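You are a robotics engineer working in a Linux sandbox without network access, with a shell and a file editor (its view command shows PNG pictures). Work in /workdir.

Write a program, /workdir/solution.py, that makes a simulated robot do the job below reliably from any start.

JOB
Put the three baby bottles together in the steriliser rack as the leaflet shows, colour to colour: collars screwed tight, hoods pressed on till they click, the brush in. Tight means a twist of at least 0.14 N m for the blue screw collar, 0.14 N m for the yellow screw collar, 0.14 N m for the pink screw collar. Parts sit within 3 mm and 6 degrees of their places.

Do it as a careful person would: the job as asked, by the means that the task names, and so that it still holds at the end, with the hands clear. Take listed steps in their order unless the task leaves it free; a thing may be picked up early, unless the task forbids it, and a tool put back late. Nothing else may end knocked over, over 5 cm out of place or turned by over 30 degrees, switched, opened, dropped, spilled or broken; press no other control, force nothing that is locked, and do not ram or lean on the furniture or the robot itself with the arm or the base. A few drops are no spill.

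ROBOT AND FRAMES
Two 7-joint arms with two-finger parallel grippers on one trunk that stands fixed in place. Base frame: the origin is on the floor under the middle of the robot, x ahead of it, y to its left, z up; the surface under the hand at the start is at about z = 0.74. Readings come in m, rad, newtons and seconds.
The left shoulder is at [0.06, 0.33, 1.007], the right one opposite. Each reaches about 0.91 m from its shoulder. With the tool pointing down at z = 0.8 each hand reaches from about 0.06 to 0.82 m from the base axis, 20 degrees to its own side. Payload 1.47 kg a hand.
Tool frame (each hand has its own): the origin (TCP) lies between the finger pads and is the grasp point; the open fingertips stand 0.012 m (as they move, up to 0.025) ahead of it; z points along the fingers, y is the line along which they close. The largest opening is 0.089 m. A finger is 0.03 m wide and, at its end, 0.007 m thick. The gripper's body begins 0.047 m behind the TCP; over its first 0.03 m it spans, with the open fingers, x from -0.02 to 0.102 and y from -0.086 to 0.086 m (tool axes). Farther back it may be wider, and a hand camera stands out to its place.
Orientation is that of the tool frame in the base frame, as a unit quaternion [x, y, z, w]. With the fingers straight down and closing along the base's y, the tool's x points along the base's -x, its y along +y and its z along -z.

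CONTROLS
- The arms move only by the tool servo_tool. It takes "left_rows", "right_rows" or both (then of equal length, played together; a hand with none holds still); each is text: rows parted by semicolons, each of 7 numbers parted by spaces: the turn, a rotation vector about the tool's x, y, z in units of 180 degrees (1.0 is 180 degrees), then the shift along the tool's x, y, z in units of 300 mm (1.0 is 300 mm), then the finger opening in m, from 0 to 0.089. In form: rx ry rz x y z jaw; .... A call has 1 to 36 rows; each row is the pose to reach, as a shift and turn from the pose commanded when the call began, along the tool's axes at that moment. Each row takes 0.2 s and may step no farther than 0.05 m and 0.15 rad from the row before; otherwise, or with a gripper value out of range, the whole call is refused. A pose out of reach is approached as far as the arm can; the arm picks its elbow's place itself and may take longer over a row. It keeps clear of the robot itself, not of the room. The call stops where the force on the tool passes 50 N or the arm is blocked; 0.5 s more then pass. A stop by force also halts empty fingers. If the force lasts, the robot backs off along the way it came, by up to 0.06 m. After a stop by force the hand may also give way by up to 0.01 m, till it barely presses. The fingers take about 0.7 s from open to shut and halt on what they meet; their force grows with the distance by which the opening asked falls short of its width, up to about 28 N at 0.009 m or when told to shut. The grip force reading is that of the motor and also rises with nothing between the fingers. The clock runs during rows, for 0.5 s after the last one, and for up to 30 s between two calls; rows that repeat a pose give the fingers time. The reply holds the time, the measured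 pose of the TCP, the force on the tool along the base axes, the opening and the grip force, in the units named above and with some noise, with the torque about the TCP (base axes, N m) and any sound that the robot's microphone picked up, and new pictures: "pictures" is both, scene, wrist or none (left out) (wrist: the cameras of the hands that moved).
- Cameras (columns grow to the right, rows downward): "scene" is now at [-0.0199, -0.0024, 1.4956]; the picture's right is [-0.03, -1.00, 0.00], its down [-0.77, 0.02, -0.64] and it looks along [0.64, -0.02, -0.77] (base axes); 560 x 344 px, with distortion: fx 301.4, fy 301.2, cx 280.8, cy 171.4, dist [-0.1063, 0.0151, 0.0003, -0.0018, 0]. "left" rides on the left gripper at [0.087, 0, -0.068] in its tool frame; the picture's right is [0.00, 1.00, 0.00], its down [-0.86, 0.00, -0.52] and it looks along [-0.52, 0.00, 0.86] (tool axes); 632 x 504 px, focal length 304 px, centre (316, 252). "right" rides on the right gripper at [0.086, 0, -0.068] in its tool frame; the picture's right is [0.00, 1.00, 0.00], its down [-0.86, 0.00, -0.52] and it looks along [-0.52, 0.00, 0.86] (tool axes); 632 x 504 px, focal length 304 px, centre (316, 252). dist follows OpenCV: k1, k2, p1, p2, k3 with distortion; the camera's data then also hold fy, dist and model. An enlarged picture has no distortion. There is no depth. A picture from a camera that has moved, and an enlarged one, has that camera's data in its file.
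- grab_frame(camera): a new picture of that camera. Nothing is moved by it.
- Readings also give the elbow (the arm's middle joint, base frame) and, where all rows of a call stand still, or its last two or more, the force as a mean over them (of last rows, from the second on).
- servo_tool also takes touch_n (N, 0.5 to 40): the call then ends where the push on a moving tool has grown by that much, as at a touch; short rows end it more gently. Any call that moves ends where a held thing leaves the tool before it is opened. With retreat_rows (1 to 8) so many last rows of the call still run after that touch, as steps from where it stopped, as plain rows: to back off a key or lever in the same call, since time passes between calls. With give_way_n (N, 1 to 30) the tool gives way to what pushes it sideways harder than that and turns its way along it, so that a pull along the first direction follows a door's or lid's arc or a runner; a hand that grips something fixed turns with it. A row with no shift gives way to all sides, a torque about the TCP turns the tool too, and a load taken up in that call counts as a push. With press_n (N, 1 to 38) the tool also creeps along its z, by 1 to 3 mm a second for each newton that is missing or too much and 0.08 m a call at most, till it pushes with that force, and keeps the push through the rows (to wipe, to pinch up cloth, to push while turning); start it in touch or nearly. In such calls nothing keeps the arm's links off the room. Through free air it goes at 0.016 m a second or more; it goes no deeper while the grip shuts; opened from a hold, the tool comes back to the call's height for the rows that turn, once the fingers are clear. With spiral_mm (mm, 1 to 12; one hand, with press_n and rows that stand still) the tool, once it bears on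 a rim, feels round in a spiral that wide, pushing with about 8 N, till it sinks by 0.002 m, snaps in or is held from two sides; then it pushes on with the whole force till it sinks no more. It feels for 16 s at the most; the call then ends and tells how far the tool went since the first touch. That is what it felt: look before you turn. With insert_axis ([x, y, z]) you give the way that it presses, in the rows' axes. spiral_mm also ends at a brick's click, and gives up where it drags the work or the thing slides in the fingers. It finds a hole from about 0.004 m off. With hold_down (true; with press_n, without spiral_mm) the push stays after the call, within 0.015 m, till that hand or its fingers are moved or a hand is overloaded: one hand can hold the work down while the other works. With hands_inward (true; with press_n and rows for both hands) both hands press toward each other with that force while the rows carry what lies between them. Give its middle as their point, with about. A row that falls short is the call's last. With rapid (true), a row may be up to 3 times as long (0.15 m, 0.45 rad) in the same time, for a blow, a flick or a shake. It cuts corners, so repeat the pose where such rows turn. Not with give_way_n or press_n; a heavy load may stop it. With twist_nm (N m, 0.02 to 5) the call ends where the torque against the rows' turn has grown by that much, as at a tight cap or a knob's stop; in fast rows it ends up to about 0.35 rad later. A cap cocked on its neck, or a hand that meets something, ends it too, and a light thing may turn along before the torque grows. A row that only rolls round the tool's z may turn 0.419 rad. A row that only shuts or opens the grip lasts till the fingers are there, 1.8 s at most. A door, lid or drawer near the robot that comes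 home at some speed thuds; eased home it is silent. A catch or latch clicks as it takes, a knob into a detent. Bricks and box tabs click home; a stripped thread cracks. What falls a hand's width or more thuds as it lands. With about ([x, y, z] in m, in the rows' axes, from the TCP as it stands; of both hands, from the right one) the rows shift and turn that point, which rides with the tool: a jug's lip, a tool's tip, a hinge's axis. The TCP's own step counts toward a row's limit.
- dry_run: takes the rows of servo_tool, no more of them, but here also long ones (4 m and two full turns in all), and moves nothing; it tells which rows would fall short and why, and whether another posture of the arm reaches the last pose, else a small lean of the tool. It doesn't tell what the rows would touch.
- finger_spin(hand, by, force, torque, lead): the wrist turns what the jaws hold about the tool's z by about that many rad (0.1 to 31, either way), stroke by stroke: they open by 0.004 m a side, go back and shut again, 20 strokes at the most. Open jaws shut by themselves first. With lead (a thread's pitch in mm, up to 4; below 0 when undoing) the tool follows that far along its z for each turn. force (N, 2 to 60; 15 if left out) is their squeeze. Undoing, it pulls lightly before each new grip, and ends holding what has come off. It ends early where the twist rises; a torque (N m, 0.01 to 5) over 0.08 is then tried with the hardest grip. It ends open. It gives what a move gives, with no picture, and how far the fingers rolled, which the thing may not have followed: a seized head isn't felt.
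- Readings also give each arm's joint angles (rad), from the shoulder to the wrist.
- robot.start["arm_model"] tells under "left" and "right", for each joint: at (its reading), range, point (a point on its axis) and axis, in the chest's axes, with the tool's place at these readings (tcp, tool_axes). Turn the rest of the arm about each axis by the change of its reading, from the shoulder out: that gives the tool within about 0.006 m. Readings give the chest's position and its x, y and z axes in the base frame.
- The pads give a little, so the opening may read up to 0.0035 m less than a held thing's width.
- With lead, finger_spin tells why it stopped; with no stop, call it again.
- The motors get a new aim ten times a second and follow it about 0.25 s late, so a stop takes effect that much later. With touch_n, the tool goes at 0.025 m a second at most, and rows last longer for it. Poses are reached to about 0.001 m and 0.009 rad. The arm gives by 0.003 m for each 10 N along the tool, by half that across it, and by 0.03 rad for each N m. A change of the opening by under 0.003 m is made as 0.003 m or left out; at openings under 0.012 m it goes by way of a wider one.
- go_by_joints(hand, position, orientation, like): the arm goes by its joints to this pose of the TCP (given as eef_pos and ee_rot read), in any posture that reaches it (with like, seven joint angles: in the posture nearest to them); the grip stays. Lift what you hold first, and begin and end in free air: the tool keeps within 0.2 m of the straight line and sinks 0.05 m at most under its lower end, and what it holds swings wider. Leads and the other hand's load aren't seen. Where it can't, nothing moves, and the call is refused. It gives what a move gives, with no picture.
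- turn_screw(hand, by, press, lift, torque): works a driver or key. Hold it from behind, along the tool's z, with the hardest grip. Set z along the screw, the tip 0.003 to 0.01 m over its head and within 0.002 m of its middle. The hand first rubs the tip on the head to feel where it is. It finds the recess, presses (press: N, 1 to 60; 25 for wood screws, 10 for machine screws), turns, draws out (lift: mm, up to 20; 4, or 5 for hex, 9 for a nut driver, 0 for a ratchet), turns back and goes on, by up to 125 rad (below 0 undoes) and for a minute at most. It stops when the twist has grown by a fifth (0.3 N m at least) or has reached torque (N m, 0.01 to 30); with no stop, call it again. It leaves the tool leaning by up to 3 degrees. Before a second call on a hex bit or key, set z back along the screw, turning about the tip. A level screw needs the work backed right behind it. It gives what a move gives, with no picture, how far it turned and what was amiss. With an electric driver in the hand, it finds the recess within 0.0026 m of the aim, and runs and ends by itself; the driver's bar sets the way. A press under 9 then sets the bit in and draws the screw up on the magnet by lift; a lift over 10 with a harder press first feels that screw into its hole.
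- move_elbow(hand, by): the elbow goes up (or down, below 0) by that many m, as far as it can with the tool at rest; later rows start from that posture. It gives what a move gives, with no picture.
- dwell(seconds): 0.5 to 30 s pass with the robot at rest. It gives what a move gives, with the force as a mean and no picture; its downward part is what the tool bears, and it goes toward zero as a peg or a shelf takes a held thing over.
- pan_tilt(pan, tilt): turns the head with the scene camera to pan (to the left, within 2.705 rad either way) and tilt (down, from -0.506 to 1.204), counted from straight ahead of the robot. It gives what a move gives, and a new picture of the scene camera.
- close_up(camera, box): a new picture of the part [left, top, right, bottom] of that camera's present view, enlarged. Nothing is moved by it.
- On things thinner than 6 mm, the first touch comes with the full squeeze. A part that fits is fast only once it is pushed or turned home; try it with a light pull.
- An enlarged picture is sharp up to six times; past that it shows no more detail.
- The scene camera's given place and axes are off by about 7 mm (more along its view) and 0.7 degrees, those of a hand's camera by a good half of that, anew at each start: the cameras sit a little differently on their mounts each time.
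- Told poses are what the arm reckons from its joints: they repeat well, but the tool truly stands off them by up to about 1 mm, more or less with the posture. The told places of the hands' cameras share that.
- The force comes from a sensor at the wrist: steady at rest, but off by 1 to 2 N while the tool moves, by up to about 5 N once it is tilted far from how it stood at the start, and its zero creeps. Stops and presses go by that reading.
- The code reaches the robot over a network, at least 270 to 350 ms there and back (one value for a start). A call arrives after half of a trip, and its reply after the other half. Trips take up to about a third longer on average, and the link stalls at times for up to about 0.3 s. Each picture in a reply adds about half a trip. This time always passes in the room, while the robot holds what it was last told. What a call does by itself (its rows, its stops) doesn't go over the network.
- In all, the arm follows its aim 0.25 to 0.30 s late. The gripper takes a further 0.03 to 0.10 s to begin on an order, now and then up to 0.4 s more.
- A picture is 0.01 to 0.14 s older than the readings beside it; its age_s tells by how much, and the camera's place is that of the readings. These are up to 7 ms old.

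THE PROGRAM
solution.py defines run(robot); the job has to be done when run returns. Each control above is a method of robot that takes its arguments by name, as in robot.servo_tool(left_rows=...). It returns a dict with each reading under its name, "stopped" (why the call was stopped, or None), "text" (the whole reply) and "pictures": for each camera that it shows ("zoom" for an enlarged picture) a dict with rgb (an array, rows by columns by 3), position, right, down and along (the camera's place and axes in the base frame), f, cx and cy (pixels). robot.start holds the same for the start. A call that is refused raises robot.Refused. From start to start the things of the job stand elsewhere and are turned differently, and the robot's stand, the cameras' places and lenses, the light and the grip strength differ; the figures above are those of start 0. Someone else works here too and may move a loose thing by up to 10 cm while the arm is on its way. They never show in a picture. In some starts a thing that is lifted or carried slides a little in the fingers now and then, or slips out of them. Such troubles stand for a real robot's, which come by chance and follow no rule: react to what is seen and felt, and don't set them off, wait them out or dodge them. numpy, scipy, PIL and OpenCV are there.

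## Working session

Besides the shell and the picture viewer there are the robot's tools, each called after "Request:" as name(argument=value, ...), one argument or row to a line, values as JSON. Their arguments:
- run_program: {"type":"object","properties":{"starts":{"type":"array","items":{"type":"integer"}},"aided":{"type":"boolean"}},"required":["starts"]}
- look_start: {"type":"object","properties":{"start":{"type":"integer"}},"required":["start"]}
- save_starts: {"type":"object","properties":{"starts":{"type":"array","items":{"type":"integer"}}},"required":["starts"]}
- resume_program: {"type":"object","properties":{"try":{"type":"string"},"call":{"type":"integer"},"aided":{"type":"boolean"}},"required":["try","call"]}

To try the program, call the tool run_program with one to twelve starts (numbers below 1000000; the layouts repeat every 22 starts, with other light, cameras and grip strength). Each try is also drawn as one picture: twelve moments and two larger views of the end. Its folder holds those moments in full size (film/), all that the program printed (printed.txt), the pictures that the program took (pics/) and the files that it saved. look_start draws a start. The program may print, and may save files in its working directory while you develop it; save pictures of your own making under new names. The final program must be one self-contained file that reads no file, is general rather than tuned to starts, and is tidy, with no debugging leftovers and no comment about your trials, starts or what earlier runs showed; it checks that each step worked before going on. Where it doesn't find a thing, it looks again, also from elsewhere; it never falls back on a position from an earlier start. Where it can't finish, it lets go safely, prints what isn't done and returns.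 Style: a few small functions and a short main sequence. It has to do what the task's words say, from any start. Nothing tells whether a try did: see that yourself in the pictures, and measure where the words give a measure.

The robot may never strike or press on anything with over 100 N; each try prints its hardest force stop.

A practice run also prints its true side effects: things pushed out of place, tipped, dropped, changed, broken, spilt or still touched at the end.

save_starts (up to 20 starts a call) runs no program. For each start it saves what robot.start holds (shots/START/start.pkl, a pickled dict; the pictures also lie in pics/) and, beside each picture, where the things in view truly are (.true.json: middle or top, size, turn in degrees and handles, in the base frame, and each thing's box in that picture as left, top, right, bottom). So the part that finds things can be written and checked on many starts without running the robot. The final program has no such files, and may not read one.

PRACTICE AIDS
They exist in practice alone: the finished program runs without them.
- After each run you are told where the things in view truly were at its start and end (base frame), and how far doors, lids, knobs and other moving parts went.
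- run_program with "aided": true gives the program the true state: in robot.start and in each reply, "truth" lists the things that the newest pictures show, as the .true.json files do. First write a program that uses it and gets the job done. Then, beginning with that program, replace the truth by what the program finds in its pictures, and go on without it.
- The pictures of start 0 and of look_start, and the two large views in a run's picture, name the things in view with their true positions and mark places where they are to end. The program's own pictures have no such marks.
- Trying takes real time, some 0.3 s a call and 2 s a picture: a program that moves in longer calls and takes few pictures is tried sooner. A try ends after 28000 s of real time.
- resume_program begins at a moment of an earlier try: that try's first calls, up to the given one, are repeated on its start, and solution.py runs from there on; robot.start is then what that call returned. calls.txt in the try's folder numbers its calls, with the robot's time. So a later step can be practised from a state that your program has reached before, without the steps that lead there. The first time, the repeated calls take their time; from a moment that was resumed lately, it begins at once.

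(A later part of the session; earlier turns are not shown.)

```bash
cd /workdir; cat src/spy.py; cat src/build; cat src/dbg.py; cat dev/sub.py; cat tr fits; ls runs | tail; ls dev
```

```text
# ================= development only
import glob, os, pickle, time, traceback
np.set_printoptions(precision=4, suppress=True, linewidth=200)
class Spy:
    def __init__(s, robot):
        s.r, s.n, s.start, s.Refused, s.last, s.truth = robot, 0, robot.start, robot.Refused, robot.start, {}
        s.log = open('trace.txt', 'w'); s.t0 = time.time()
    def __getattr__(s, name):
        def f(**k):
            r = getattr(s.r, name)(**k); s.n += 1; s.last = r
            extra = ' | '.join(l for l in r['text'].split('\n') if 'joints allow' not in l and not l.startswith(('left_', 'right_', 'clock', 'chest', 'head', 'truth')))
            hs = [h for h in ('left', 'right') if h + '_rows' in k or k.get('hand') == h]
            a = {x: (v.count(';') + 1 if x.endswith('rows') else v) for x, v in k.items() if x not in ('position', 'orientation', 'like') and v != 'none'}
            s.log.write(f"#{s.n} t={r['clock']} real={time.time()-s.t0:.0f} {name[:5]} {a} " + ' '.join(f"p={r[h+'_eef_pos']} F={r[h+'_ft_force']} M={r[h+'_moment']} w={r[h+'_grip_width']} g={r[h+'_finger_force']} q={np.round(r[h+'_joint angles'],2).tolist()}" for h in hs) + f" {extra[:260]}\n"); s.log.flush()
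            return r
        return f
SPY = None; RESUME = None; FITS = 0; STOP = globals().get('STOP')
def say(*a):
    print(*a, flush=True); SPY.log.write('    ' + ' '.join(map(str, a)) + '\n'); SPY.log.flush()
_View = View.__init__
def _view(self, picture, tcp, width, mount, gains):
    _View(self, picture, tcp, width, mount, gains)
    os.makedirs('v', exist_ok=True); self.file = os.path.abspath(f"v/{SPY.n:04d}_{int(abs(tcp[1])*1e4)}.pkl")
    self.truth = SPY.last.get('truth')
    pickle.dump(({**picture, 'rgb': cv2.imencode('.png', picture['rgb'])[1]}, tcp, width, mount, gains, self.truth), open(self.file, 'wb'))
View.__init__ = _view
KINDS = {'bottle': 'bottle', 'collar': 'collar', 'hood': 'hood', 'tube': 'vent', 'teat': 'teat', 'brush': 'brush'}
def versus(part, truth):
    T = [t for t in truth or [] if KINDS.get(t['name'].split()[-1]) == part.kind]
    if not T: return ''
    t = min(T, key=lambda t: norm(part.middle - t['centre']))
    return f"err={np.round((part.middle - t['centre'])*1000,1)} tilt {np.degrees(lean(part.pose)):.1f}/{t.get('tilt')}"
_track = track
def track(parts, views, doubt, about=None):
    global FITS
    score, motion = _track(parts, views, doubt, about); FITS += 1; p = parts[len(parts) // 2]; q = p.at(motion @ p.pose)
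    pickle.dump(([tuple(x) for x in parts], [(v.file, v.screens, [tuple(t) for t in v.things]) for v in views], doubt, about, motion, score), open(f'v/fit{FITS:03d}.pkl', 'wb'))
    SPY.log.write(f"      fit{FITS} {'held ' if about is not None else ''}{p.name} n={len(views)} was={agreement(parts, views):.2f} score={score:.2f} d={np.round((q.middle-p.middle)*1000,1)} rot={np.degrees(norm(np.cross(p.pose[:3,2],q.pose[:3,2]))):.1f} {versus(q, views[-1].truth)}\n")
    return score, motion
_Rig = Rig.__init__
def _rig(self, robot):
    if RESUME is None: return _Rig(self, robot)
    class R: start = RESUME['start']
    _Rig(self, R); self.robot, self.state = robot, robot.start
    for h, d in zip(self.hands, RESUME['hands']): h.__dict__.update(d)
Rig.__init__ = _rig
_survey = survey; _perform = perform; _run = run; _withdraw = withdraw
def survey(scene, rig, attempt, *a):
    global RESUME
    if attempt > globals().get('MOST', 99): raise SystemExit
    if RESUME is not None and not RESUME.get('used'):
        RESUME['used'] = True; scene.board, scene.rack, scene.leaflet, scene.done, L = RESUME['scene']; scene.loose = [Part(*p) for p in L]; return
    _survey(scene, rig, attempt, *a)
    say(f'survey #{SPY.n} rack', scene.rack[:3, 3], len(scene.loose), 'loose;', len(scene.done), 'done')
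    for p in scene.loose: SPY.log.write(f'      {p.name} {p.middle} tilt {np.degrees(lean(p.pose)):.0f}\n')
def perform(scene, rig, kind, slot):
    pickle.dump(dict(start=RESUME['start'] if RESUME else SPY.start, n=SPY.n, clock=rig.state['clock'], pos=rig.state['left_eef_pos'] + rig.state['right_eef_pos'],
                     scene=(scene.board, scene.rack, scene.leaflet, set(scene.done), [tuple(p) for p in scene.loose]),
                     hands=[dict(aim=h.aim, jaw=h.jaw, span=h.span) for h in rig.hands]), open(f'ck_{SPY.n:04d}.pkl', 'wb'))
    if STOP and kind == STOP: raise SystemExit
    say(f"== {kind} {slot} #{SPY.n} t={rig.state['clock']} real={time.time()-SPY.t0:.0f}")
    try: _perform(scene, rig, kind, slot)
    except Trouble as t:
        SPY.log.write(f'    TROUBLE {t}\n' + ''.join(traceback.format_tb(t.__traceback__)[-3:])); raise
_feasible = feasible
def feasible(way, part):
    w = _feasible(way, part)
    SPY.log.write(f'      way {w.hand.name} cost={w.cost:.1f} w={w.grasp.width:.3f} slant={180-np.degrees(lean(w.grasp.pose)):.0f} tilt={180-np.degrees(lean(w.tool)):.0f} p={w.tool[:3,3]} q={np.round(w.joints,2)}\n')
    return w
def run(robot):
    global SPY, RESUME
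    SPY = Spy(robot)
    if 'arm_model' not in robot.start:
        s = robot.start
        for f in sorted(glob.glob('/workdir/runs/*/ck_*.pkl'), key=os.path.getmtime)[::-1]:
            c = pickle.load(open(f, 'rb'))
            if abs(c['clock'] - s['clock']) < .5 and np.abs(np.subtract(c['pos'], s['left_eef_pos'] + s['right_eef_pos'])).max() < .002: RESUME = c; break
        SPY.n = RESUME['n']; print('resumed', f)
        if not s.get('pictures'): s['pictures'] = RESUME['start']['pictures']
    try: _run(SPY)
    except SystemExit: pass
    print(f'real {time.time()-SPY.t0:.0f} s, sim {SPY.last["clock"]} s')
#!/bin/bash
# build            -> clean solution.py ;  build dev [python lines] -> with the dev harness
cd /workdir; python3 - "$@" <<'P'
import glob,sys
s='\n\n\n'.join(open(f).read().strip('\n') for f in sorted(glob.glob('src/[a-z]_*.py')))+'\n'
if len(sys.argv)>1: s+='\n'+'\n'.join(sys.argv[2:])+'\n'+open('src/spy.py').read()
compile(s,'solution.py','exec'); open('solution.py','w').write(s); print(s.count('\n'),'lines')
P
import json,pickle,time
from PIL import Image
np.set_printoptions(precision=4, suppress=True, linewidth=200)
def start(s): return pickle.load(open(f'/workdir/shots/{s}/start.pkl','rb'))
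def calib(st): return {h:(find_mount(st['pictures'][h],st[h+'_grip_width']),white_balance(st['pictures'][h]['rgb'])) for h in('left','right')}
def load_log(run):
    st=start(run.split('start')[1]); C=calib(st); V={}
    for p in pickle.load(open(f'/workdir/runs/{run}/log.pkl','rb')):
        h=p['hand']; s=p['state']
        if h!='scene': V[p['name']]=View(p,s[h+'_eef_pos'],s[h+'_grip_width'],*C[h]); V[p['name']].state=s
    for h in C: V['s'+h[0]]=View(st['pictures'][h],st[h+'_eef_pos'],st[h+'_grip_width'],*C[h])
    return V
def truth(s):
    th={}
    for c in ('scene','left','right'):
        for t in json.load(open(f'/workdir/shots/{s%22}/pics/000_{c}.true.json'))['things']: th[(t['name'],tuple(t['centre']))]=t
    return list(th.values())
KIND={'bottle':'bottle','collar':'collar','hood':'hood','tube':'vent','teat':'teat','brush':'brush','rack':'rack'}
def kc(t):
    w=t['name'].split(); k=KIND.get(w[-1],'other')
    return k,(w[0] if k in('bottle','collar','hood') else 'orange' if k=='teat' else 'teal')
def draw(view,items,k=1,gamma=0.8,crop=None):
    im=(255*np.clip(view.rgb,0,1)**gamma).astype(np.uint8); im=cv2.resize(im,None,fx=k,fy=k,interpolation=cv2.INTER_CUBIC)
    for e in edges(items,[view],.002):
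        for u,f,m in zip(view.pixel(e.points),e.found,e.miss): cv2.circle(im,tuple(((u*k-.5)*16).astype(int)),16,(255,255,255) if f and abs(m)<max(1/e.scale,.0007) else (255,0,0),-1,cv2.LINE_AA,4)
    if crop:
        c=(view.pixel(items[0].middle)*k).astype(int); im=np.pad(im,((crop,crop),(crop,crop),(0,0))); c=np.clip(c,0,view.size*k); im=im[c[1]:c[1]+2*crop,c[0]:c[0]+2*crop]
    return im
def sheet(ims,cols,name='/workdir/v.png',scale=1):
    h=max(i.shape[0] for i in ims); w=max(i.shape[1] for i in ims); M=np.zeros((h*((len(ims)+cols-1)//cols),w*cols,3),np.uint8)
    for k,i in enumerate(ims): M[h*(k//cols):h*(k//cols)+i.shape[0],w*(k%cols):w*(k%cols)+i.shape[1]]=i
    if scale!=1: M=cv2.resize(M,None,fx=scale,fy=scale,interpolation=cv2.INTER_AREA)
    Image.fromarray(M).save(name)
SURVEYS=[0,1,2,3,5,10,12,13,15,18,19,21]
class FakeRobot:
    def __init__(s,n): s.start=start(n)
def load_scene(s):
    sc=Scene(); sc.board,sc.rack,sc.leaflet,L=pickle.load(open(f'/workdir/dev/scene{s}.pkl','rb')); sc.loose=[Part(*p) for p in L]; return sc
def wtxt(sc,w,part):
    r=room(sc,w.tool[None],sweep(w.grasp.width,GAP),surroundings(sc,sc.things(part)[1]))[0]
    return f"{np.degrees(np.pi-lean(w.tool)):.0f}/{r*1000:.0f}"
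def upto(s,job):
    sc=load_scene(s); rig=Rig(FakeRobot(s))
    for h in rig.hands: rig.state[h.name+'_joint angles']=h.posture(h.rest)
    for j in JOBS[:JOBS.index(job)]: sc.done.add(j)
    gone={k for k,_ in JOBS if all(j in sc.done for j in JOBS if j[0]==k)}
    sc.loose=[p for p in sc.loose if p.kind not in gone]; return sc,rig
def why(sc,hand,part,G,beside=None):
    own,rest=sc.things(part)
    if beside is None: beside=hand.other.body(hand.other.rest,hand.other.posture(hand.other.rest),WIDE)
    obs=np.vstack([surroundings(sc,rest),beside])
    for g in G:
        tools=np.array([spun(part.pose,a)@g.pose for a in SPINS]); B=sweep(g.width,GAP)
        r=room(sc,tools,B,obs); gr=room(sc,tools,B,obs[:0]); o=clearance(tools,B,cloud(own)); q,ok=hand.solve(tools); ok=ok<np.inf; ok2=hand.solve(np.array([hover(t) for t in tools]))[1]<np.inf; ac=arm_is_clear(sc,hand,q,obs)
        txt=''.join('_' if gr[i]<.001 else 'x' if r[i]<.001 else 'o' if o[i]<-.001 else 't' if np.pi-lean(tools[i])>TILT else 'r' if not ok[i] else 'h' if not ok2[i] else 'a' if not ac[i] else str(min(9,int(r[i]*1000))) for i in range(24))
        if set(txt)!={'_'}: print(hand.name[0],f'{g.width*1000:.0f} h{g.pose[2,3]*1000:.0f} {180-np.degrees(lean(g.pose)):4.0f} {"top" if g.pose[2,0]>=0 else "bot"}',txt)
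def load_view(f,screens=None,things=()):
    p,tcp,w,m,g,tr=pickle.load(open(f,'rb')); v=View({**p,'rgb':cv2.imdecode(p['rgb'],1)},tcp,w,m,g); v.truth=tr
    if screens: v.screens=screens
    v.things=[Part(*t) for t in things]
    return v
def load_fit(run,n):
    P,V,doubt,about,motion,score=pickle.load(open(f'/workdir/runs/{run}/v/fit{n:03d}.pkl','rb'))
    return [Part(*p) for p in P],[load_view(*v) for v in V],doubt,about,motion,score
def show_fits(run,ns,cols=4,scale=.6):
    ims=[]
    for n in ns:
        P,V,doubt,about,motion,score=load_fit(run,n); im=draw(V[-1],[p.at(motion@p.pose) for p in P])
        cv2.putText(im,f'{n} {P[0].name} {score:.2f}',(5,28),0,1,(0,0,0),4); cv2.putText(im,f'{n} {P[0].name} {score:.2f}',(5,28),0,1,(255,255,0),2); ims.append(im)
    sheet(ims,cols,scale=scale)
def sub(p,*pairs):
    p='/workdir/src/'+p; s=open(p).read()
    for a,b in zip(pairs[::2],pairs[1::2]):
        assert s.count(a)==1,(p,a,s.count(a)); s=s.replace(a,b)
    open(p,'w').write(s)
def swap(p,first,last,new):
    """replace from the text first up to (not including) the text last"""
    p='/workdir/src/'+p; s=open(p).read(); assert s.count(first)==1,(first,s.count(first)); a=s.index(first); b=s.index(last,a+1) if last else len(s)
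    open(p,'w').write(s[:a]+new+s[b:])
#!/bin/bash
# tr run from to : compact trace
awk -v a=$2 -v b=$3 '/^#/{n=substr($1,2)+0} n>=a&&n<=b' runs/$1/trace.txt | sed -E "s/ real=[0-9]+ servo//; s/'(l|r)[a-z]*_rows': /\1/g; s/'pictures': 'wrist'/pic/; s/'//g; s/; the commanded pose is now the measured one//; s/, /,/g" | grep -v '^ *File\|^    [a-z_]*[ ,(.]\|^ *[~^]' | cut -c1-${4:-200}
#!/bin/bash
# fits run from to : fit lines between calls
awk -v a=$2 -v b=$3 '/^#/{n=substr($1,2)+0} n>=a&&n<=b&&/^      (fit|way)|^    (==|TROU)/{print n,$0}' runs/$1/trace.txt | sed -E 's/ +/ /g; s/\[ /[/g' | cut -c1-140
023_start7
024_start7
025_start7
026_start7
027_start2
027_start7
028_start2
028_start7
029_start2
029_start7
ba.py
base.py
dbg.py
e1.py
e2.py
e3.py
e4.py
e5.py
e6.py
fingfit.py
kin.py
mock.py
mont.py
py
scene0.pkl
scene1.pkl
scene10.pkl
scene12.pkl
scene13.pkl
scene15.pkl
scene18.pkl
scene19.pkl
scene2.pkl
scene21.pkl
scene3.pkl
scene5.pkl
sub.py
t_plan.py
vis.py
```

```bash
cd /workdir; ./tr 029_start7 167 260 230 | cut -c1-230
```

```text
#167 t=566.3 {pic,l7} p=[0.5389,0.2019,1.0168] F=[-0.2,-0.5,-0.1] M=[0.07,-0.05,0.0] w=0.0626 g=0.1 q=[0.11,0.03,0.15,1.87,0.01,1.2,-0.28] 
    == screwing yellow #167 t=566.3 real=416
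#168 t=574.8 {l12} p=[0.2796,0.3803,1.0598] F=[-0.2,-0.5,-0.1] M=[0.07,-0.05,-0.01] w=0.0626 g=0.0 q=[-0.1,-0.89,-0.08,2.47,-0.06,1.57,-0.14] 
#169 t=581.1 {r27} p=[0.4475,0.0685,0.9092] F=[2.1,3.3,-2.3] M=[-0.22,-0.18,-0.49] w=0.0659 g=0.0 q=[1.13,0.29,-0.01,2.15,-1.51,1.05,-0.61] 
#170 t=583.0 {pic,r5} p=[0.4616,0.104,0.8967] F=[2.2,2.8,-2.1] M=[-0.15,-0.16,-0.38] w=0.0659 g=0.1 q=[1.09,0.35,-0.01,2.08,-1.61,0.92,-0.81] 
#171 t=586.8 {pic,r3,touch_n: 6} p=[0.4931,0.1053,0.8415] F=[2.3,2.7,-2.1] M=[-0.14,-0.15,-0.35] w=0.0659 g=0.0 q=[1.06,0.52,-0.04,2.0,-1.71,0.87,-0.7] 
#172 t=589.7 {r2,touch_n: 6} p=[0.5338,0.1044,0.8213] F=[2.2,2.8,-2.0] M=[-0.15,-0.14,-0.37] w=0.0659 g=0.0 q=[1.0,0.62,-0.06,1.89,-1.77,0.82,-0.69] 
#173 t=591.5 {r1} p=[0.5334,0.1045,0.8216] F=[2.1,2.7,-2.0] M=[-0.16,-0.14,-0.39] w=0.0547 g=27.8 q=[1.0,0.62,-0.06,1.89,-1.77,0.82,-0.69] 
#174 t=595.4 {pic,l15} p=[0.5415,0.1041,1.0112] F=[-0.5,-0.6,-0.2] M=[0.1,-0.08,0.0] w=0.0626 g=0.0 q=[-0.03,0.21,0.53,1.69,-0.11,1.27,1.3] 
#175 t=599.6 {pic,l3,touch_n: 6} p=[0.5423,0.1043,0.9376] F=[-0.4,-0.6,0.0] M=[0.08,-0.07,0.0] w=0.0626 g=0.1 q=[-0.02,0.26,0.51,1.84,-0.14,1.08,1.32] 
#176 t=602.6 {l2,touch_n: 6} p=[0.5434,0.1043,0.8943] F=[-0.3,-0.6,0.2] M=[0.1,-0.05,0.0] w=0.0626 g=0.0 q=[-0.01,0.31,0.49,1.9,-0.18,0.97,1.35] 
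#177 t=604.4 {l1} p=[0.5434,0.1042,0.8948] F=[-0.3,-0.7,-0.1] M=[0.11,-0.06,0.0] w=0.0529 g=27.4 q=[-0.01,0.31,0.49,1.9,-0.18,0.97,1.35] 
#178 t=609.1 {l15,twist_nm: 0.08} p=[0.5434,0.1042,0.8939] F=[-0.4,-0.9,0.0] M=[0.09,-0.04,0.0] w=0.0529 g=28.3 q=[-0.25,0.38,0.77,1.89,-0.31,0.99,-0.39] 
#179 t=610.3 {l1} p=[0.5434,0.1042,0.8939] F=[-0.1,-0.6,0.1] M=[0.09,-0.03,0.01] w=0.0619 g=0.2 q=[-0.25,0.38,0.77,1.89,-0.31,0.99,-0.39] 
#180 t=613.8 {l13} p=[0.543,0.1041,0.8935] F=[-0.2,-0.6,-0.4] M=[0.11,-0.03,0.01] w=0.0619 g=0.1 q=[-0.01,0.32,0.5,1.9,-0.18,0.97,1.35] 
#181 t=615.7 {l1} p=[0.5432,0.1041,0.894] F=[-0.3,-0.5,-0.2] M=[0.09,-0.06,0.0] w=0.0529 g=28.1 q=[-0.01,0.32,0.5,1.9,-0.18,0.97,1.35] 
#182 t=620.3 {l15,twist_nm: 0.08} p=[0.5431,0.1043,0.8931] F=[-0.6,-0.9,0.0] M=[0.08,-0.05,0.03] w=0.0529 g=28.3 q=[-0.26,0.38,0.77,1.89,-0.32,0.99,-0.39] 
#183 t=621.6 {l1} p=[0.5432,0.1043,0.8931] F=[-0.3,-0.5,-0.1] M=[0.08,-0.06,0.01] w=0.0619 g=0.1 q=[-0.26,0.38,0.77,1.89,-0.32,0.99,-0.39] 
#184 t=625.0 {l13} p=[0.5435,0.104,0.8929] F=[-0.6,-0.9,-0.3] M=[0.13,-0.11,0.0] w=0.0619 g=0.0 q=[-0.02,0.32,0.51,1.89,-0.18,0.97,1.36] 
#185 t=626.8 {l1} p=[0.5435,0.1043,0.8929] F=[-0.2,-0.5,-0.1] M=[0.1,-0.04,0.0] w=0.0518 g=28.1 q=[-0.02,0.32,0.5,1.89,-0.18,0.97,1.35] 
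#186 t=631.5 {l15,twist_nm: 0.08} p=[0.5432,0.1041,0.8918] F=[0.0,-0.6,-0.2] M=[0.09,-0.06,0.01] w=0.0518 g=27.2 q=[-0.27,0.39,0.78,1.89,-0.33,0.99,-0.38] 
#187 t=632.7 {l1} p=[0.5432,0.104,0.8918] F=[-0.3,-0.7,-0.2] M=[0.11,-0.06,0.0] w=0.0623 g=0.1 q=[-0.27,0.39,0.78,1.89,-0.33,0.99,-0.37] 
#188 t=636.2 {l13} p=[0.5433,0.1045,0.8922] F=[-0.5,-0.5,-0.3] M=[0.08,-0.09,0.01] w=0.0623 g=0.1 q=[0.01,0.32,0.47,1.9,-0.17,0.96,1.35] 
#189 t=637.9 {l1} p=[0.5433,0.1046,0.8922] F=[-0.4,-0.7,-0.3] M=[0.12,-0.08,0.01] w=0.0529 g=27.8 q=[0.01,0.32,0.47,1.9,-0.17,0.96,1.35] 
#190 t=643.4 {l15,twist_nm: 0.08} p=[0.5433,0.1039,0.8913] F=[-0.7,-0.2,2.5] M=[0.09,-0.06,0.01] w=0.0529 g=27.8 q=[-0.24,0.38,0.75,1.89,-0.31,0.99,-0.39] 
#191 t=644.6 {l1} p=[0.5429,0.104,0.8908] F=[-0.2,-0.5,-0.2] M=[0.09,-0.03,0.0] w=0.0619 g=0.1 q=[-0.24,0.38,0.75,1.89,-0.31,0.99,-0.39] 
#192 t=648.1 {l13} p=[0.5433,0.104,0.8912] F=[-0.1,-0.6,-0.3] M=[0.1,-0.03,-0.01] w=0.0619 g=0.2 q=[0.0,0.32,0.48,1.9,-0.17,0.96,1.34] 
#193 t=649.9 {l1} p=[0.5436,0.1047,0.8911] F=[-0.4,-0.5,-0.1] M=[0.08,-0.08,0.0] w=0.0529 g=28.0 q=[0.0,0.32,0.48,1.9,-0.17,0.96,1.34] 
#194 t=654.9 {l15,twist_nm: 0.08} p=[0.5436,0.1037,0.8901] F=[-0.5,-0.7,-0.2] M=[0.11,-0.08,0.01] w=0.0529 g=27.3 q=[-0.24,0.38,0.75,1.89,-0.31,0.99,-0.39] 
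#195 t=656.2 {l1} p=[0.5436,0.1037,0.8902] F=[-0.4,-0.7,-0.2] M=[0.1,-0.07,0.0] w=0.0619 g=0.1 q=[-0.24,0.38,0.75,1.89,-0.31,0.99,-0.39] 
#196 t=659.6 {l13} p=[0.5434,0.1038,0.89] F=[-0.4,-0.6,-0.4] M=[0.09,-0.08,0.0] w=0.0619 g=0.0 q=[0.0,0.32,0.48,1.9,-0.17,0.96,1.35] 
#197 t=661.4 {l1} p=[0.5434,0.104,0.89] F=[-0.5,-0.5,-0.3] M=[0.12,-0.08,-0.01] w=0.0518 g=27.4 q=[0.0,0.32,0.48,1.9,-0.18,0.96,1.34] 
#198 t=666.0 {l15,twist_nm: 0.08} p=[0.5431,0.1041,0.8891] F=[-0.1,-0.7,-0.3] M=[0.1,-0.08,0.0] w=0.0518 g=27.4 q=[-0.24,0.38,0.76,1.9,-0.32,0.98,-0.39] 
#199 t=667.3 {l1} p=[0.5431,0.1041,0.8891] F=[-0.4,-0.7,-0.3] M=[0.1,-0.06,0.0] w=0.0623 g=0.1 q=[-0.24,0.38,0.76,1.9,-0.32,0.98,-0.39] 
#200 t=670.7 {l13} p=[0.5427,0.1041,0.8892] F=[-0.5,-0.7,-0.3] M=[0.1,-0.08,0.0] w=0.0623 g=0.1 q=[-0.01,0.32,0.49,1.9,-0.18,0.96,1.36] 
#201 t=672.5 {l1} p=[0.5434,0.1044,0.8895] F=[-0.3,-0.7,-0.2] M=[0.11,-0.08,0.0] w=0.0529 g=27.7 q=[-0.01,0.32,0.49,1.9,-0.18,0.96,1.36] 
#202 t=675.6 {l15,twist_nm: 0.08} p=[0.5435,0.1039,0.889] F=[-0.3,-0.4,0.1] M=[0.1,-0.09,-0.1] w=0.0529 g=27.0 q=[-0.11,0.35,0.6,1.9,-0.24,0.97,0.44] stopped in row 10 (left hand): the torque grew by the amount asked
#203 t=676.8 {l7,twist_nm: 0.08} p=[0.5435,0.1039,0.889] F=[0.0,-0.4,-0.1] M=[0.11,-0.06,-0.11] w=0.0529 g=27.7 q=[-0.11,0.35,0.61,1.9,-0.24,0.96,0.4] stopped in row 2 (left hand): the torque grew by the amount asked
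#204 t=678.0 {l7,twist_nm: 0.08} p=[0.5435,0.1039,0.8889] F=[-0.3,-0.3,-0.4] M=[0.14,-0.06,-0.14] w=0.0529 g=27.8 q=[-0.11,0.35,0.61,1.9,-0.24,0.96,0.36] stopped in row 2 (left hand): the torque grew by the amount asked
#205 t=679.1 {l7,twist_nm: 0.08} p=[0.5435,0.1039,0.8889] F=[-0.5,-0.3,-0.3] M=[0.13,-0.07,-0.15] w=0.0529 g=27.5 q=[-0.11,0.35,0.61,1.9,-0.24,0.96,0.33] stopped in row 2 (left hand): the torque grew by the amount asked
#206 t=680.3 {l6,twist_nm: 0.08} p=[0.5435,0.1039,0.8889] F=[-0.2,-0.3,-0.3] M=[0.12,-0.04,-0.16] w=0.0529 g=27.4 q=[-0.11,0.35,0.61,1.9,-0.24,0.96,0.3] stopped in row 2 (left hand): the torque grew by the amount asked
#207 t=681.4 {l6,twist_nm: 0.08} p=[0.5435,0.1039,0.8889] F=[-0.4,-0.4,0.0] M=[0.14,-0.05,-0.14] w=0.0529 g=28.3 q=[-0.11,0.35,0.61,1.9,-0.24,0.96,0.26] stopped in row 2 (left hand): the torque grew by the amount asked
#208 t=682.6 {l6,twist_nm: 0.08} p=[0.5436,0.1039,0.8889] F=[-0.2,-0.2,-0.2] M=[0.11,-0.06,-0.11] w=0.0529 g=27.7 q=[-0.11,0.35,0.6,1.9,-0.24,0.96,0.24] stopped in row 2 (left hand): the torque grew by the amount asked
#209 t=683.7 {l6,twist_nm: 0.08} p=[0.5435,0.1038,0.8889] F=[-1.0,-0.3,0.0] M=[0.1,-0.11,-0.04] w=0.0529 g=27.4 q=[-0.11,0.35,0.6,1.9,-0.24,0.96,0.22] stopped in row 2 (left hand): the torque grew by the amount asked
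#210 t=684.9 {l6,twist_nm: 0.08} p=[0.5435,0.1039,0.8889] F=[-0.3,-0.5,0.3] M=[0.18,0.04,-0.04] w=0.0529 g=26.9 q=[-0.11,0.35,0.6,1.9,-0.23,0.96,0.2] stopped in row 2 (left hand): the torque grew by the amount asked
#211 t=686.1 {l5,twist_nm: 0.08} p=[0.5435,0.1039,0.8888] F=[0.0,-0.2,-0.5] M=[0.07,-0.06,-0.17] w=0.0529 g=28.1 q=[-0.11,0.35,0.61,1.9,-0.24,0.96,0.13] stopped in row 3 (left hand): the torque grew by the amount asked
#212 t=687.2 {l5,twist_nm: 0.08} p=[0.5435,0.1038,0.8888] F=[-0.5,-0.3,-0.2] M=[0.13,0.0,-0.22] w=0.0529 g=28.0 q=[-0.11,0.35,0.61,1.9,-0.24,0.97,0.1] stopped in row 2 (left hand): the torque grew by the amount asked
#213 t=688.4 {l5,twist_nm: 0.08} p=[0.5435,0.1038,0.8888] F=[-0.7,-0.1,-0.1] M=[0.11,-0.03,-0.19] w=0.0529 g=27.9 q=[-0.11,0.35,0.61,1.9,-0.24,0.97,0.08] stopped in row 2 (left hand): the torque grew by the amount asked
#214 t=689.5 {l5,twist_nm: 0.08} p=[0.5434,0.1037,0.8888] F=[-0.9,-0.1,0.0] M=[0.09,-0.05,-0.22] w=0.0529 g=27.5 q=[-0.11,0.35,0.6,1.9,-0.24,0.97,0.05] stopped in row 2 (left hand): the torque grew by the amount asked
#215 t=690.7 {l4,twist_nm: 0.08} p=[0.5434,0.1038,0.8888] F=[-1.0,0.0,-0.1] M=[0.11,-0.05,-0.2] w=0.0529 g=27.9 q=[-0.11,0.35,0.6,1.9,-0.24,0.97,0.03] stopped in row 2 (left hand): the torque grew by the amount asked
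#216 t=691.8 {l4,twist_nm: 0.08} p=[0.5434,0.1038,0.8889] F=[-1.0,-0.1,-0.1] M=[0.1,-0.08,-0.22] w=0.0529 g=27.4 q=[-0.11,0.35,0.6,1.9,-0.24,0.97,0.0] stopped in row 2 (left hand): the torque grew by the amount asked
#217 t=693.0 {l4,twist_nm: 0.08} p=[0.5434,0.1038,0.8889] F=[-0.7,-0.3,-0.2] M=[0.11,-0.06,-0.22] w=0.0529 g=27.7 q=[-0.11,0.35,0.6,1.9,-0.24,0.97,-0.02] stopped in row 2 (left hand): the torque grew by the amount asked
#218 t=694.2 {l4,twist_nm: 0.08} p=[0.5434,0.1038,0.8889] F=[-0.8,-0.2,-0.2] M=[0.1,-0.09,-0.17] w=0.0529 g=27.3 q=[-0.11,0.35,0.6,1.9,-0.24,0.97,-0.04] stopped in row 2 (left hand): the torque grew by the amount asked
#219 t=695.3 {l4,twist_nm: 0.08} p=[0.5434,0.1037,0.8889] F=[-0.6,-0.1,-0.2] M=[0.08,-0.03,-0.24] w=0.0526 g=26.6 q=[-0.11,0.35,0.6,1.9,-0.24,0.97,-0.07] stopped in row 2 (left hand): the torque grew by the amount asked
#220 t=696.5 {l3,twist_nm: 0.08} p=[0.5435,0.1037,0.889] F=[-0.6,-0.2,-0.3] M=[0.11,-0.09,-0.15] w=0.0526 g=26.9 q=[-0.11,0.35,0.6,1.9,-0.24,0.97,-0.09] stopped in row 2 (left hand): the torque grew by the amount asked
#221 t=697.6 {l3,twist_nm: 0.08} p=[0.5436,0.1036,0.889] F=[-0.6,-0.2,-0.4] M=[0.12,-0.07,-0.22] w=0.0518 g=26.3 q=[-0.11,0.35,0.6,1.9,-0.24,0.97,-0.12] stopped in row 2 (left hand): the torque grew by the amount asked
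#222 t=698.8 {l3,twist_nm: 0.08} p=[0.5435,0.1037,0.889] F=[-0.4,-0.2,-0.3] M=[0.12,-0.06,-0.18] w=0.0518 g=26.2 q=[-0.11,0.35,0.6,1.9,-0.24,0.97,-0.14] stopped in row 2 (left hand): the torque grew by the amount asked
#223 t=699.9 {l3,twist_nm: 0.08} p=[0.5434,0.1036,0.8893] F=[-1.0,-0.2,-0.2] M=[0.05,-0.1,-0.19] w=0.0518 g=26.3 q=[-0.11,0.35,0.6,1.9,-0.24,0.97,-0.16] stopped in row 2 (left hand): the torque grew by the amount asked
#224 t=701.1 {l3,twist_nm: 0.08} p=[0.5434,0.1035,0.8893] F=[-0.5,-0.6,-0.1] M=[0.08,-0.06,-0.16] w=0.0518 g=25.8 q=[-0.11,0.35,0.6,1.9,-0.23,0.97,-0.18] stopped in row 2 (left hand): the torque grew by the amount asked
#225 t=702.2 {l2,twist_nm: 0.08} p=[0.543,0.1033,0.8893] F=[-2.2,-0.5,0.5] M=[0.15,-0.01,-0.19] w=0.0518 g=26.0 q=[-0.11,0.35,0.6,1.89,-0.24,0.97,-0.21] stopped in row 2 (left hand): the torque grew by the amount asked
#226 t=703.4 {l2,twist_nm: 0.08} p=[0.5432,0.1031,0.8893] F=[-1.0,-0.6,-0.2] M=[0.12,-0.05,-0.22] w=0.0518 g=26.0 q=[-0.11,0.35,0.6,1.89,-0.24,0.98,-0.25] stopped in row 2 (left hand): the torque grew by the amount asked
#227 t=704.6 {l2,twist_nm: 0.08} p=[0.5434,0.1029,0.889] F=[-0.7,-0.4,-0.3] M=[0.12,-0.05,-0.21] w=0.0518 g=25.7 q=[-0.11,0.35,0.6,1.89,-0.24,0.98,-0.27] stopped in row 2 (left hand): the torque grew by the amount asked
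#228 t=705.9 {l2,twist_nm: 0.08} p=[0.5433,0.1029,0.889] F=[-1.0,-0.1,-0.1] M=[0.07,-0.08,-0.16] w=0.0518 g=25.8 q=[-0.11,0.35,0.6,1.89,-0.24,0.98,-0.29] stopped in row 2 (left hand): the torque grew by the amount asked
#229 t=707.1 {l2,twist_nm: 0.08} p=[0.5432,0.1029,0.889] F=[-1.1,-0.5,0.0] M=[0.09,-0.08,-0.09] w=0.0518 g=26.1 q=[-0.11,0.35,0.6,1.89,-0.24,0.98,-0.32] stopped in row 2 (left hand): the torque grew by the amount asked
#230 t=708.2 {l1,twist_nm: 0.08} p=[0.5432,0.1027,0.889] F=[-1.2,-0.5,-0.2] M=[0.13,-0.12,-0.16] w=0.0518 g=26.0 q=[-0.11,0.35,0.6,1.89,-0.24,0.97,-0.33] stopped in row 1 (left hand): the torque grew by the amount asked
#231 t=709.4 {l1,twist_nm: 0.08} p=[0.5433,0.1026,0.889] F=[-1.0,-0.3,-0.1] M=[0.09,-0.05,-0.09] w=0.0518 g=26.4 q=[-0.11,0.35,0.6,1.89,-0.24,0.97,-0.35] stopped in row 1 (left hand): the torque grew by the amount asked
#232 t=710.6 {l1} p=[0.5434,0.1027,0.889] F=[-0.4,-0.6,-0.2] M=[0.1,-0.07,-0.01] w=0.0623 g=0.1 q=[-0.11,0.35,0.6,1.89,-0.24,0.97,-0.35] 
#233 t=713.9 {l12} p=[0.5429,0.1042,0.8892] F=[-0.5,-0.6,-0.3] M=[0.1,-0.09,0.0] w=0.0623 g=0.1 q=[0.13,0.3,0.33,1.91,-0.12,0.95,1.31] 
#234 t=715.7 {l1} p=[0.5433,0.1042,0.8896] F=[-0.4,-2.9,2.1] M=[0.06,-0.07,0.01] w=0.0529 g=27.9 q=[0.13,0.3,0.34,1.91,-0.12,0.95,1.31] 
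#235 t=716.8 {l15,twist_nm: 0.08} p=[0.5437,0.1048,0.8899] F=[1.1,-0.8,0.6] M=[0.14,-0.14,-0.16] w=0.0529 g=27.5 q=[0.13,0.3,0.33,1.91,-0.12,0.95,1.29] stopped in row 2 (left hand): the torque grew by the amount asked
#236 t=717.9 {l14,twist_nm: 0.08} p=[0.5433,0.1032,0.8901] F=[-2.1,-0.7,1.5] M=[0.05,-0.06,-0.25] w=0.0526 g=26.3 q=[0.13,0.3,0.33,1.9,-0.12,0.95,1.27] stopped in row 2 (left hand): the torque grew by the amount asked
#237 t=719.1 {l14,twist_nm: 0.08} p=[0.5441,0.1043,0.8901] F=[-0.8,-1.1,-0.2] M=[0.07,-0.07,-0.24] w=0.0518 g=26.0 q=[0.13,0.3,0.33,1.9,-0.12,0.95,1.23] stopped in row 2 (left hand): the torque grew by the amount asked
#238 t=720.3 {l14,twist_nm: 0.08} p=[0.5443,0.1046,0.8901] F=[-0.5,-0.2,0.2] M=[0.12,-0.07,-0.19] w=0.0518 g=26.0 q=[0.13,0.3,0.33,1.9,-0.12,0.95,1.2] stopped in row 2 (left hand): the torque grew by the amount asked
#239 t=721.5 {l14,twist_nm: 0.08} p=[0.5443,0.1046,0.8901] F=[0.0,0.0,-0.5] M=[0.12,-0.09,-0.25] w=0.0518 g=25.7 q=[0.13,0.3,0.33,1.9,-0.12,0.96,1.17] stopped in row 2 (left hand): the torque grew by the amount asked
#240 t=722.6 {l14,twist_nm: 0.08} p=[0.5443,0.1048,0.8901] F=[-0.4,0.4,-0.3] M=[0.08,-0.1,-0.15] w=0.0518 g=25.8 q=[0.13,0.3,0.33,1.9,-0.12,0.96,1.14] stopped in row 2 (left hand): the torque grew by the amount asked
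#241 t=723.8 {l13,twist_nm: 0.08} p=[0.5442,0.1045,0.8901] F=[-0.3,-0.2,-0.3] M=[0.12,-0.08,-0.14] w=0.0518 g=26.0 q=[0.13,0.3,0.33,1.9,-0.13,0.96,1.11] stopped in row 2 (left hand): the torque grew by the amount asked
#242 t=724.9 {l13,twist_nm: 0.08} p=[0.5446,0.1045,0.8902] F=[0.3,0.4,-0.2] M=[0.07,-0.07,-0.21] w=0.0526 g=26.7 q=[0.13,0.31,0.33,1.9,-0.13,0.96,1.09] stopped in row 2 (left hand): the torque grew by the amount asked
#243 t=726.1 {l13,twist_nm: 0.08} p=[0.545,0.1044,0.8907] F=[-0.1,0.2,0.1] M=[0.12,-0.06,-0.19] w=0.0529 g=27.3 q=[0.13,0.31,0.34,1.89,-0.13,0.96,1.05] stopped in row 2 (left hand): the torque grew by the amount asked
#244 t=727.2 {l13,twist_nm: 0.08} p=[0.5452,0.1043,0.8908] F=[-0.1,0.2,-0.3] M=[0.11,-0.08,-0.21] w=0.0529 g=27.3 q=[0.13,0.31,0.34,1.89,-0.13,0.96,1.02] stopped in row 2 (left hand): the torque grew by the amount asked
#245 t=728.4 {l12,twist_nm: 0.08} p=[0.5455,0.1045,0.8909] F=[0.6,0.1,-0.4] M=[0.12,-0.05,-0.16] w=0.0529 g=27.6 q=[0.13,0.31,0.34,1.89,-0.13,0.96,0.99] stopped in row 2 (left hand): the torque grew by the amount asked
#246 t=729.6 {l12,twist_nm: 0.08} p=[0.5457,0.1045,0.8912] F=[-0.2,-0.2,-0.4] M=[0.09,-0.1,-0.14] w=0.0529 g=27.9 q=[0.13,0.31,0.34,1.89,-0.13,0.96,0.96] stopped in row 2 (left hand): the torque grew by the amount asked
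#247 t=730.7 {l12,twist_nm: 0.08} p=[0.5461,0.1045,0.8914] F=[0.5,0.3,-0.7] M=[0.09,-0.08,-0.18] w=0.0529 g=28.3 q=[0.13,0.31,0.34,1.89,-0.13,0.96,0.94] stopped in row 2 (left hand): the torque grew by the amount asked
#248 t=731.9 {l12,twist_nm: 0.08} p=[0.5463,0.1043,0.8916] F=[0.1,0.0,-0.4] M=[0.11,-0.08,-0.23] w=0.0529 g=27.5 q=[0.13,0.31,0.34,1.89,-0.14,0.96,0.92] stopped in row 2 (left hand): the torque grew by the amount asked
#249 t=733.0 {l11,twist_nm: 0.08} p=[0.5466,0.1044,0.8919] F=[0.6,0.3,-0.6] M=[0.13,-0.08,-0.22] w=0.0529 g=27.2 q=[0.13,0.31,0.34,1.89,-0.14,0.96,0.88] stopped in row 2 (left hand): the torque grew by the amount asked
#250 t=734.2 {l11,twist_nm: 0.08} p=[0.5468,0.1041,0.892] F=[-0.2,0.0,-0.4] M=[0.11,-0.07,-0.21] w=0.0529 g=27.1 q=[0.13,0.31,0.34,1.89,-0.14,0.96,0.85] stopped in row 2 (left hand): the torque grew by the amount asked
#251 t=735.3 {l11,twist_nm: 0.08} p=[0.5472,0.104,0.8922] F=[0.9,0.3,0.1] M=[0.11,0.0,-0.23] w=0.0526 g=27.6 q=[0.13,0.31,0.34,1.89,-0.14,0.96,0.83] stopped in row 2 (left hand): the torque grew by the amount asked
#252 t=736.5 {l11,twist_nm: 0.08} p=[0.5473,0.1038,0.8922] F=[0.6,0.0,-0.8] M=[0.1,-0.07,-0.21] w=0.0518 g=25.7 q=[0.13,0.31,0.34,1.89,-0.14,0.96,0.79] stopped in row 2 (left hand): the torque grew by the amount asked
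#253 t=737.6 {l10,twist_nm: 0.08} p=[0.5475,0.1032,0.8928] F=[-0.4,-0.1,-0.4] M=[0.1,-0.1,-0.23] w=0.0518 g=25.8 q=[0.13,0.31,0.34,1.89,-0.15,0.96,0.77] stopped in row 2 (left hand): the torque grew by the amount asked
#254 t=738.8 {l10,twist_nm: 0.08} p=[0.548,0.1031,0.8931] F=[0.6,0.0,-0.6] M=[0.12,-0.07,-0.17] w=0.0518 g=25.8 q=[0.13,0.31,0.34,1.88,-0.15,0.96,0.74] stopped in row 2 (left hand): the torque grew by the amount asked
#255 t=739.9 {l10,twist_nm: 0.08} p=[0.5482,0.1032,0.8924] F=[-0.3,-0.2,-0.9] M=[0.06,-0.08,-0.22] w=0.0518 g=26.3 q=[0.13,0.31,0.34,1.88,-0.15,0.96,0.72] stopped in row 2 (left hand): the torque grew by the amount asked
#256 t=741.1 {l10,twist_nm: 0.08} p=[0.5486,0.1031,0.8925] F=[0.2,0.0,-0.6] M=[0.07,-0.06,-0.18] w=0.0526 g=26.1 q=[0.13,0.31,0.34,1.88,-0.15,0.96,0.69] stopped in row 2 (left hand): the torque grew by the amount asked
#257 t=742.2 {l10,twist_nm: 0.08} p=[0.5487,0.1027,0.8926] F=[-0.1,0.3,0.6] M=[0.11,-0.05,-0.26] w=0.0526 g=27.3 q=[0.13,0.31,0.34,1.88,-0.15,0.96,0.66] stopped in row 2 (left hand): the torque grew by the amount asked
#258 t=743.4 {l9,twist_nm: 0.08} p=[0.5491,0.1026,0.8932] F=[0.5,0.5,-0.4] M=[0.11,-0.07,-0.15] w=0.0529 g=27.0 q=[0.13,0.31,0.34,1.88,-0.16,0.96,0.63] stopped in row 2 (left hand): the torque grew by the amount asked
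#259 t=744.6 {l9,twist_nm: 0.08} p=[0.5494,0.1023,0.8931] F=[0.5,0.2,-0.5] M=[0.1,-0.15,-0.2] w=0.0529 g=27.3 q=[0.13,0.31,0.34,1.88,-0.16,0.96,0.6] stopped in row 2 (left hand): the torque grew by the amount asked
#260 t=745.8 {l9,twist_nm: 0.08} p=[0.5494,0.1014,0.8934] F=[0.3,0.2,-0.8] M=[0.11,-0.09,-0.26] w=0.0529 g=27.7 q=[0.13,0.31,0.35,1.88,-0.16,0.96,0.57] stopped in row 2 (left hand): the torque grew by the amount asked
```

```bash
cd /workdir; grep -n "==\|TROUBLE\|survey" runs/029_start7/trace.txt runs/029_start2/trace.txt | cut -c1-150
```

```text
runs/029_start7/trace.txt:5:    survey #4 rack [0.5424 0.1035 0.76  ] 16 loose; 0 done
runs/029_start7/trace.txt:22:    == brush socket #4 t=15.5 real=29
runs/029_start7/trace.txt:49:    == bottle yellow #17 t=75.3 real=57
runs/029_start7/trace.txt:75:    == bottle pink #29 t=113.4 real=82
runs/029_start7/trace.txt:104:    == bottle blue #44 t=160.7 real=111
runs/029_start7/trace.txt:130:    == vent yellow #56 t=200.0 real=137
runs/029_start7/trace.txt:155:    == vent pink #67 t=241.1 real=170
runs/029_start7/trace.txt:181:    == vent blue #79 t=284.2 real=199
runs/029_start7/trace.txt:212:    == teat yellow #96 t=335.8 real=231
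runs/029_start7/trace.txt:240:    == teat pink #110 t=380.9 real=263
runs/029_start7/trace.txt:265:    == teat blue #121 t=415.1 real=290
runs/029_start7/trace.txt:290:    == collar yellow #132 t=448.4 real=319
runs/029_start7/trace.txt:316:    == collar pink #144 t=488.6 real=353
runs/029_start7/trace.txt:341:    == collar blue #155 t=524.0 real=382
runs/029_start7/trace.txt:367:    == screwing yellow #167 t=566.3 real=416
runs/029_start7/trace.txt:535:    TROUBLE stopped in row 5 (left hand): the held thing left the tool; the commanded pose is now the measured one
runs/029_start7/trace.txt:554:    survey #339 rack [0.5333 0.1059 0.76  ] 3 loose; 13 done
runs/029_start7/trace.txt:558:    == screwing pink #339 t=862.8 real=993
runs/029_start7/trace.txt:762:    TROUBLE the pink collar does not get tight
runs/029_start7/trace.txt:781:    survey #547 rack [0.5327 0.1042 0.76  ] 3 loose; 13 done
runs/029_start7/trace.txt:785:    == screwing blue #547 t=1202.9 real=1632
runs/029_start7/trace.txt:790:    TROUBLE the right arm finds no way
runs/029_start2/trace.txt:5:    survey #4 rack [0.5426 0.0036 0.76  ] 16 loose; 0 done
runs/029_start2/trace.txt:22:    == brush socket #4 t=15.2 real=28
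runs/029_start2/trace.txt:49:    == bottle yellow #17 t=73.0 real=56
runs/029_start2/trace.txt:76:    == bottle pink #30 t=116.0 real=84
runs/029_start2/trace.txt:102:    == bottle blue #42 t=156.4 real=108
runs/029_start2/trace.txt:127:    == vent yellow #53 t=192.9 real=132
runs/029_start2/trace.txt:153:    == vent pink #65 t=240.0 real=168
runs/029_start2/trace.txt:162:    TROUBLE stopped in row 4 (left hand): the held thing left the tool; the commanded pose is now the measured one
runs/029_start2/trace.txt:180:    survey #79 rack [0.5412 0.0044 0.76  ] 11 loose; 5 done
runs/029_start2/trace.txt:192:    == vent blue #79 t=288.0 real=204
runs/029_start2/trace.txt:218:    == vent pink #91 t=335.6 real=235
runs/029_start2/trace.txt:243:    == teat yellow #102 t=376.2 real=264
runs/029_start2/trace.txt:268:    == teat pink #113 t=413.9 real=294
runs/029_start2/trace.txt:274:    TROUBLE the teat is not where it was
runs/029_start2/trace.txt:290:    survey #122 rack [0.5411 0.0048 0.76  ] 8 loose; 8 done
runs/029_start2/trace.txt:299:    == teat blue #122 t=450.0 real=324
runs/029_start2/trace.txt:328:    == teat pink #137 t=503.5 real=365
runs/029_start2/trace.txt:354:    == collar yellow #149 t=539.7 real=394
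runs/029_start2/trace.txt:379:    == collar pink #160 t=576.6 real=432
runs/029_start2/trace.txt:404:    == collar blue #171 t=613.0 real=467
runs/029_start2/trace.txt:429:    == screwing yellow #182 t=650.8 real=514
runs/029_start2/trace.txt:609:    TROUBLE stopped in row 1 (left hand): the held thing left the tool; the commanded pose is now the measured one
```

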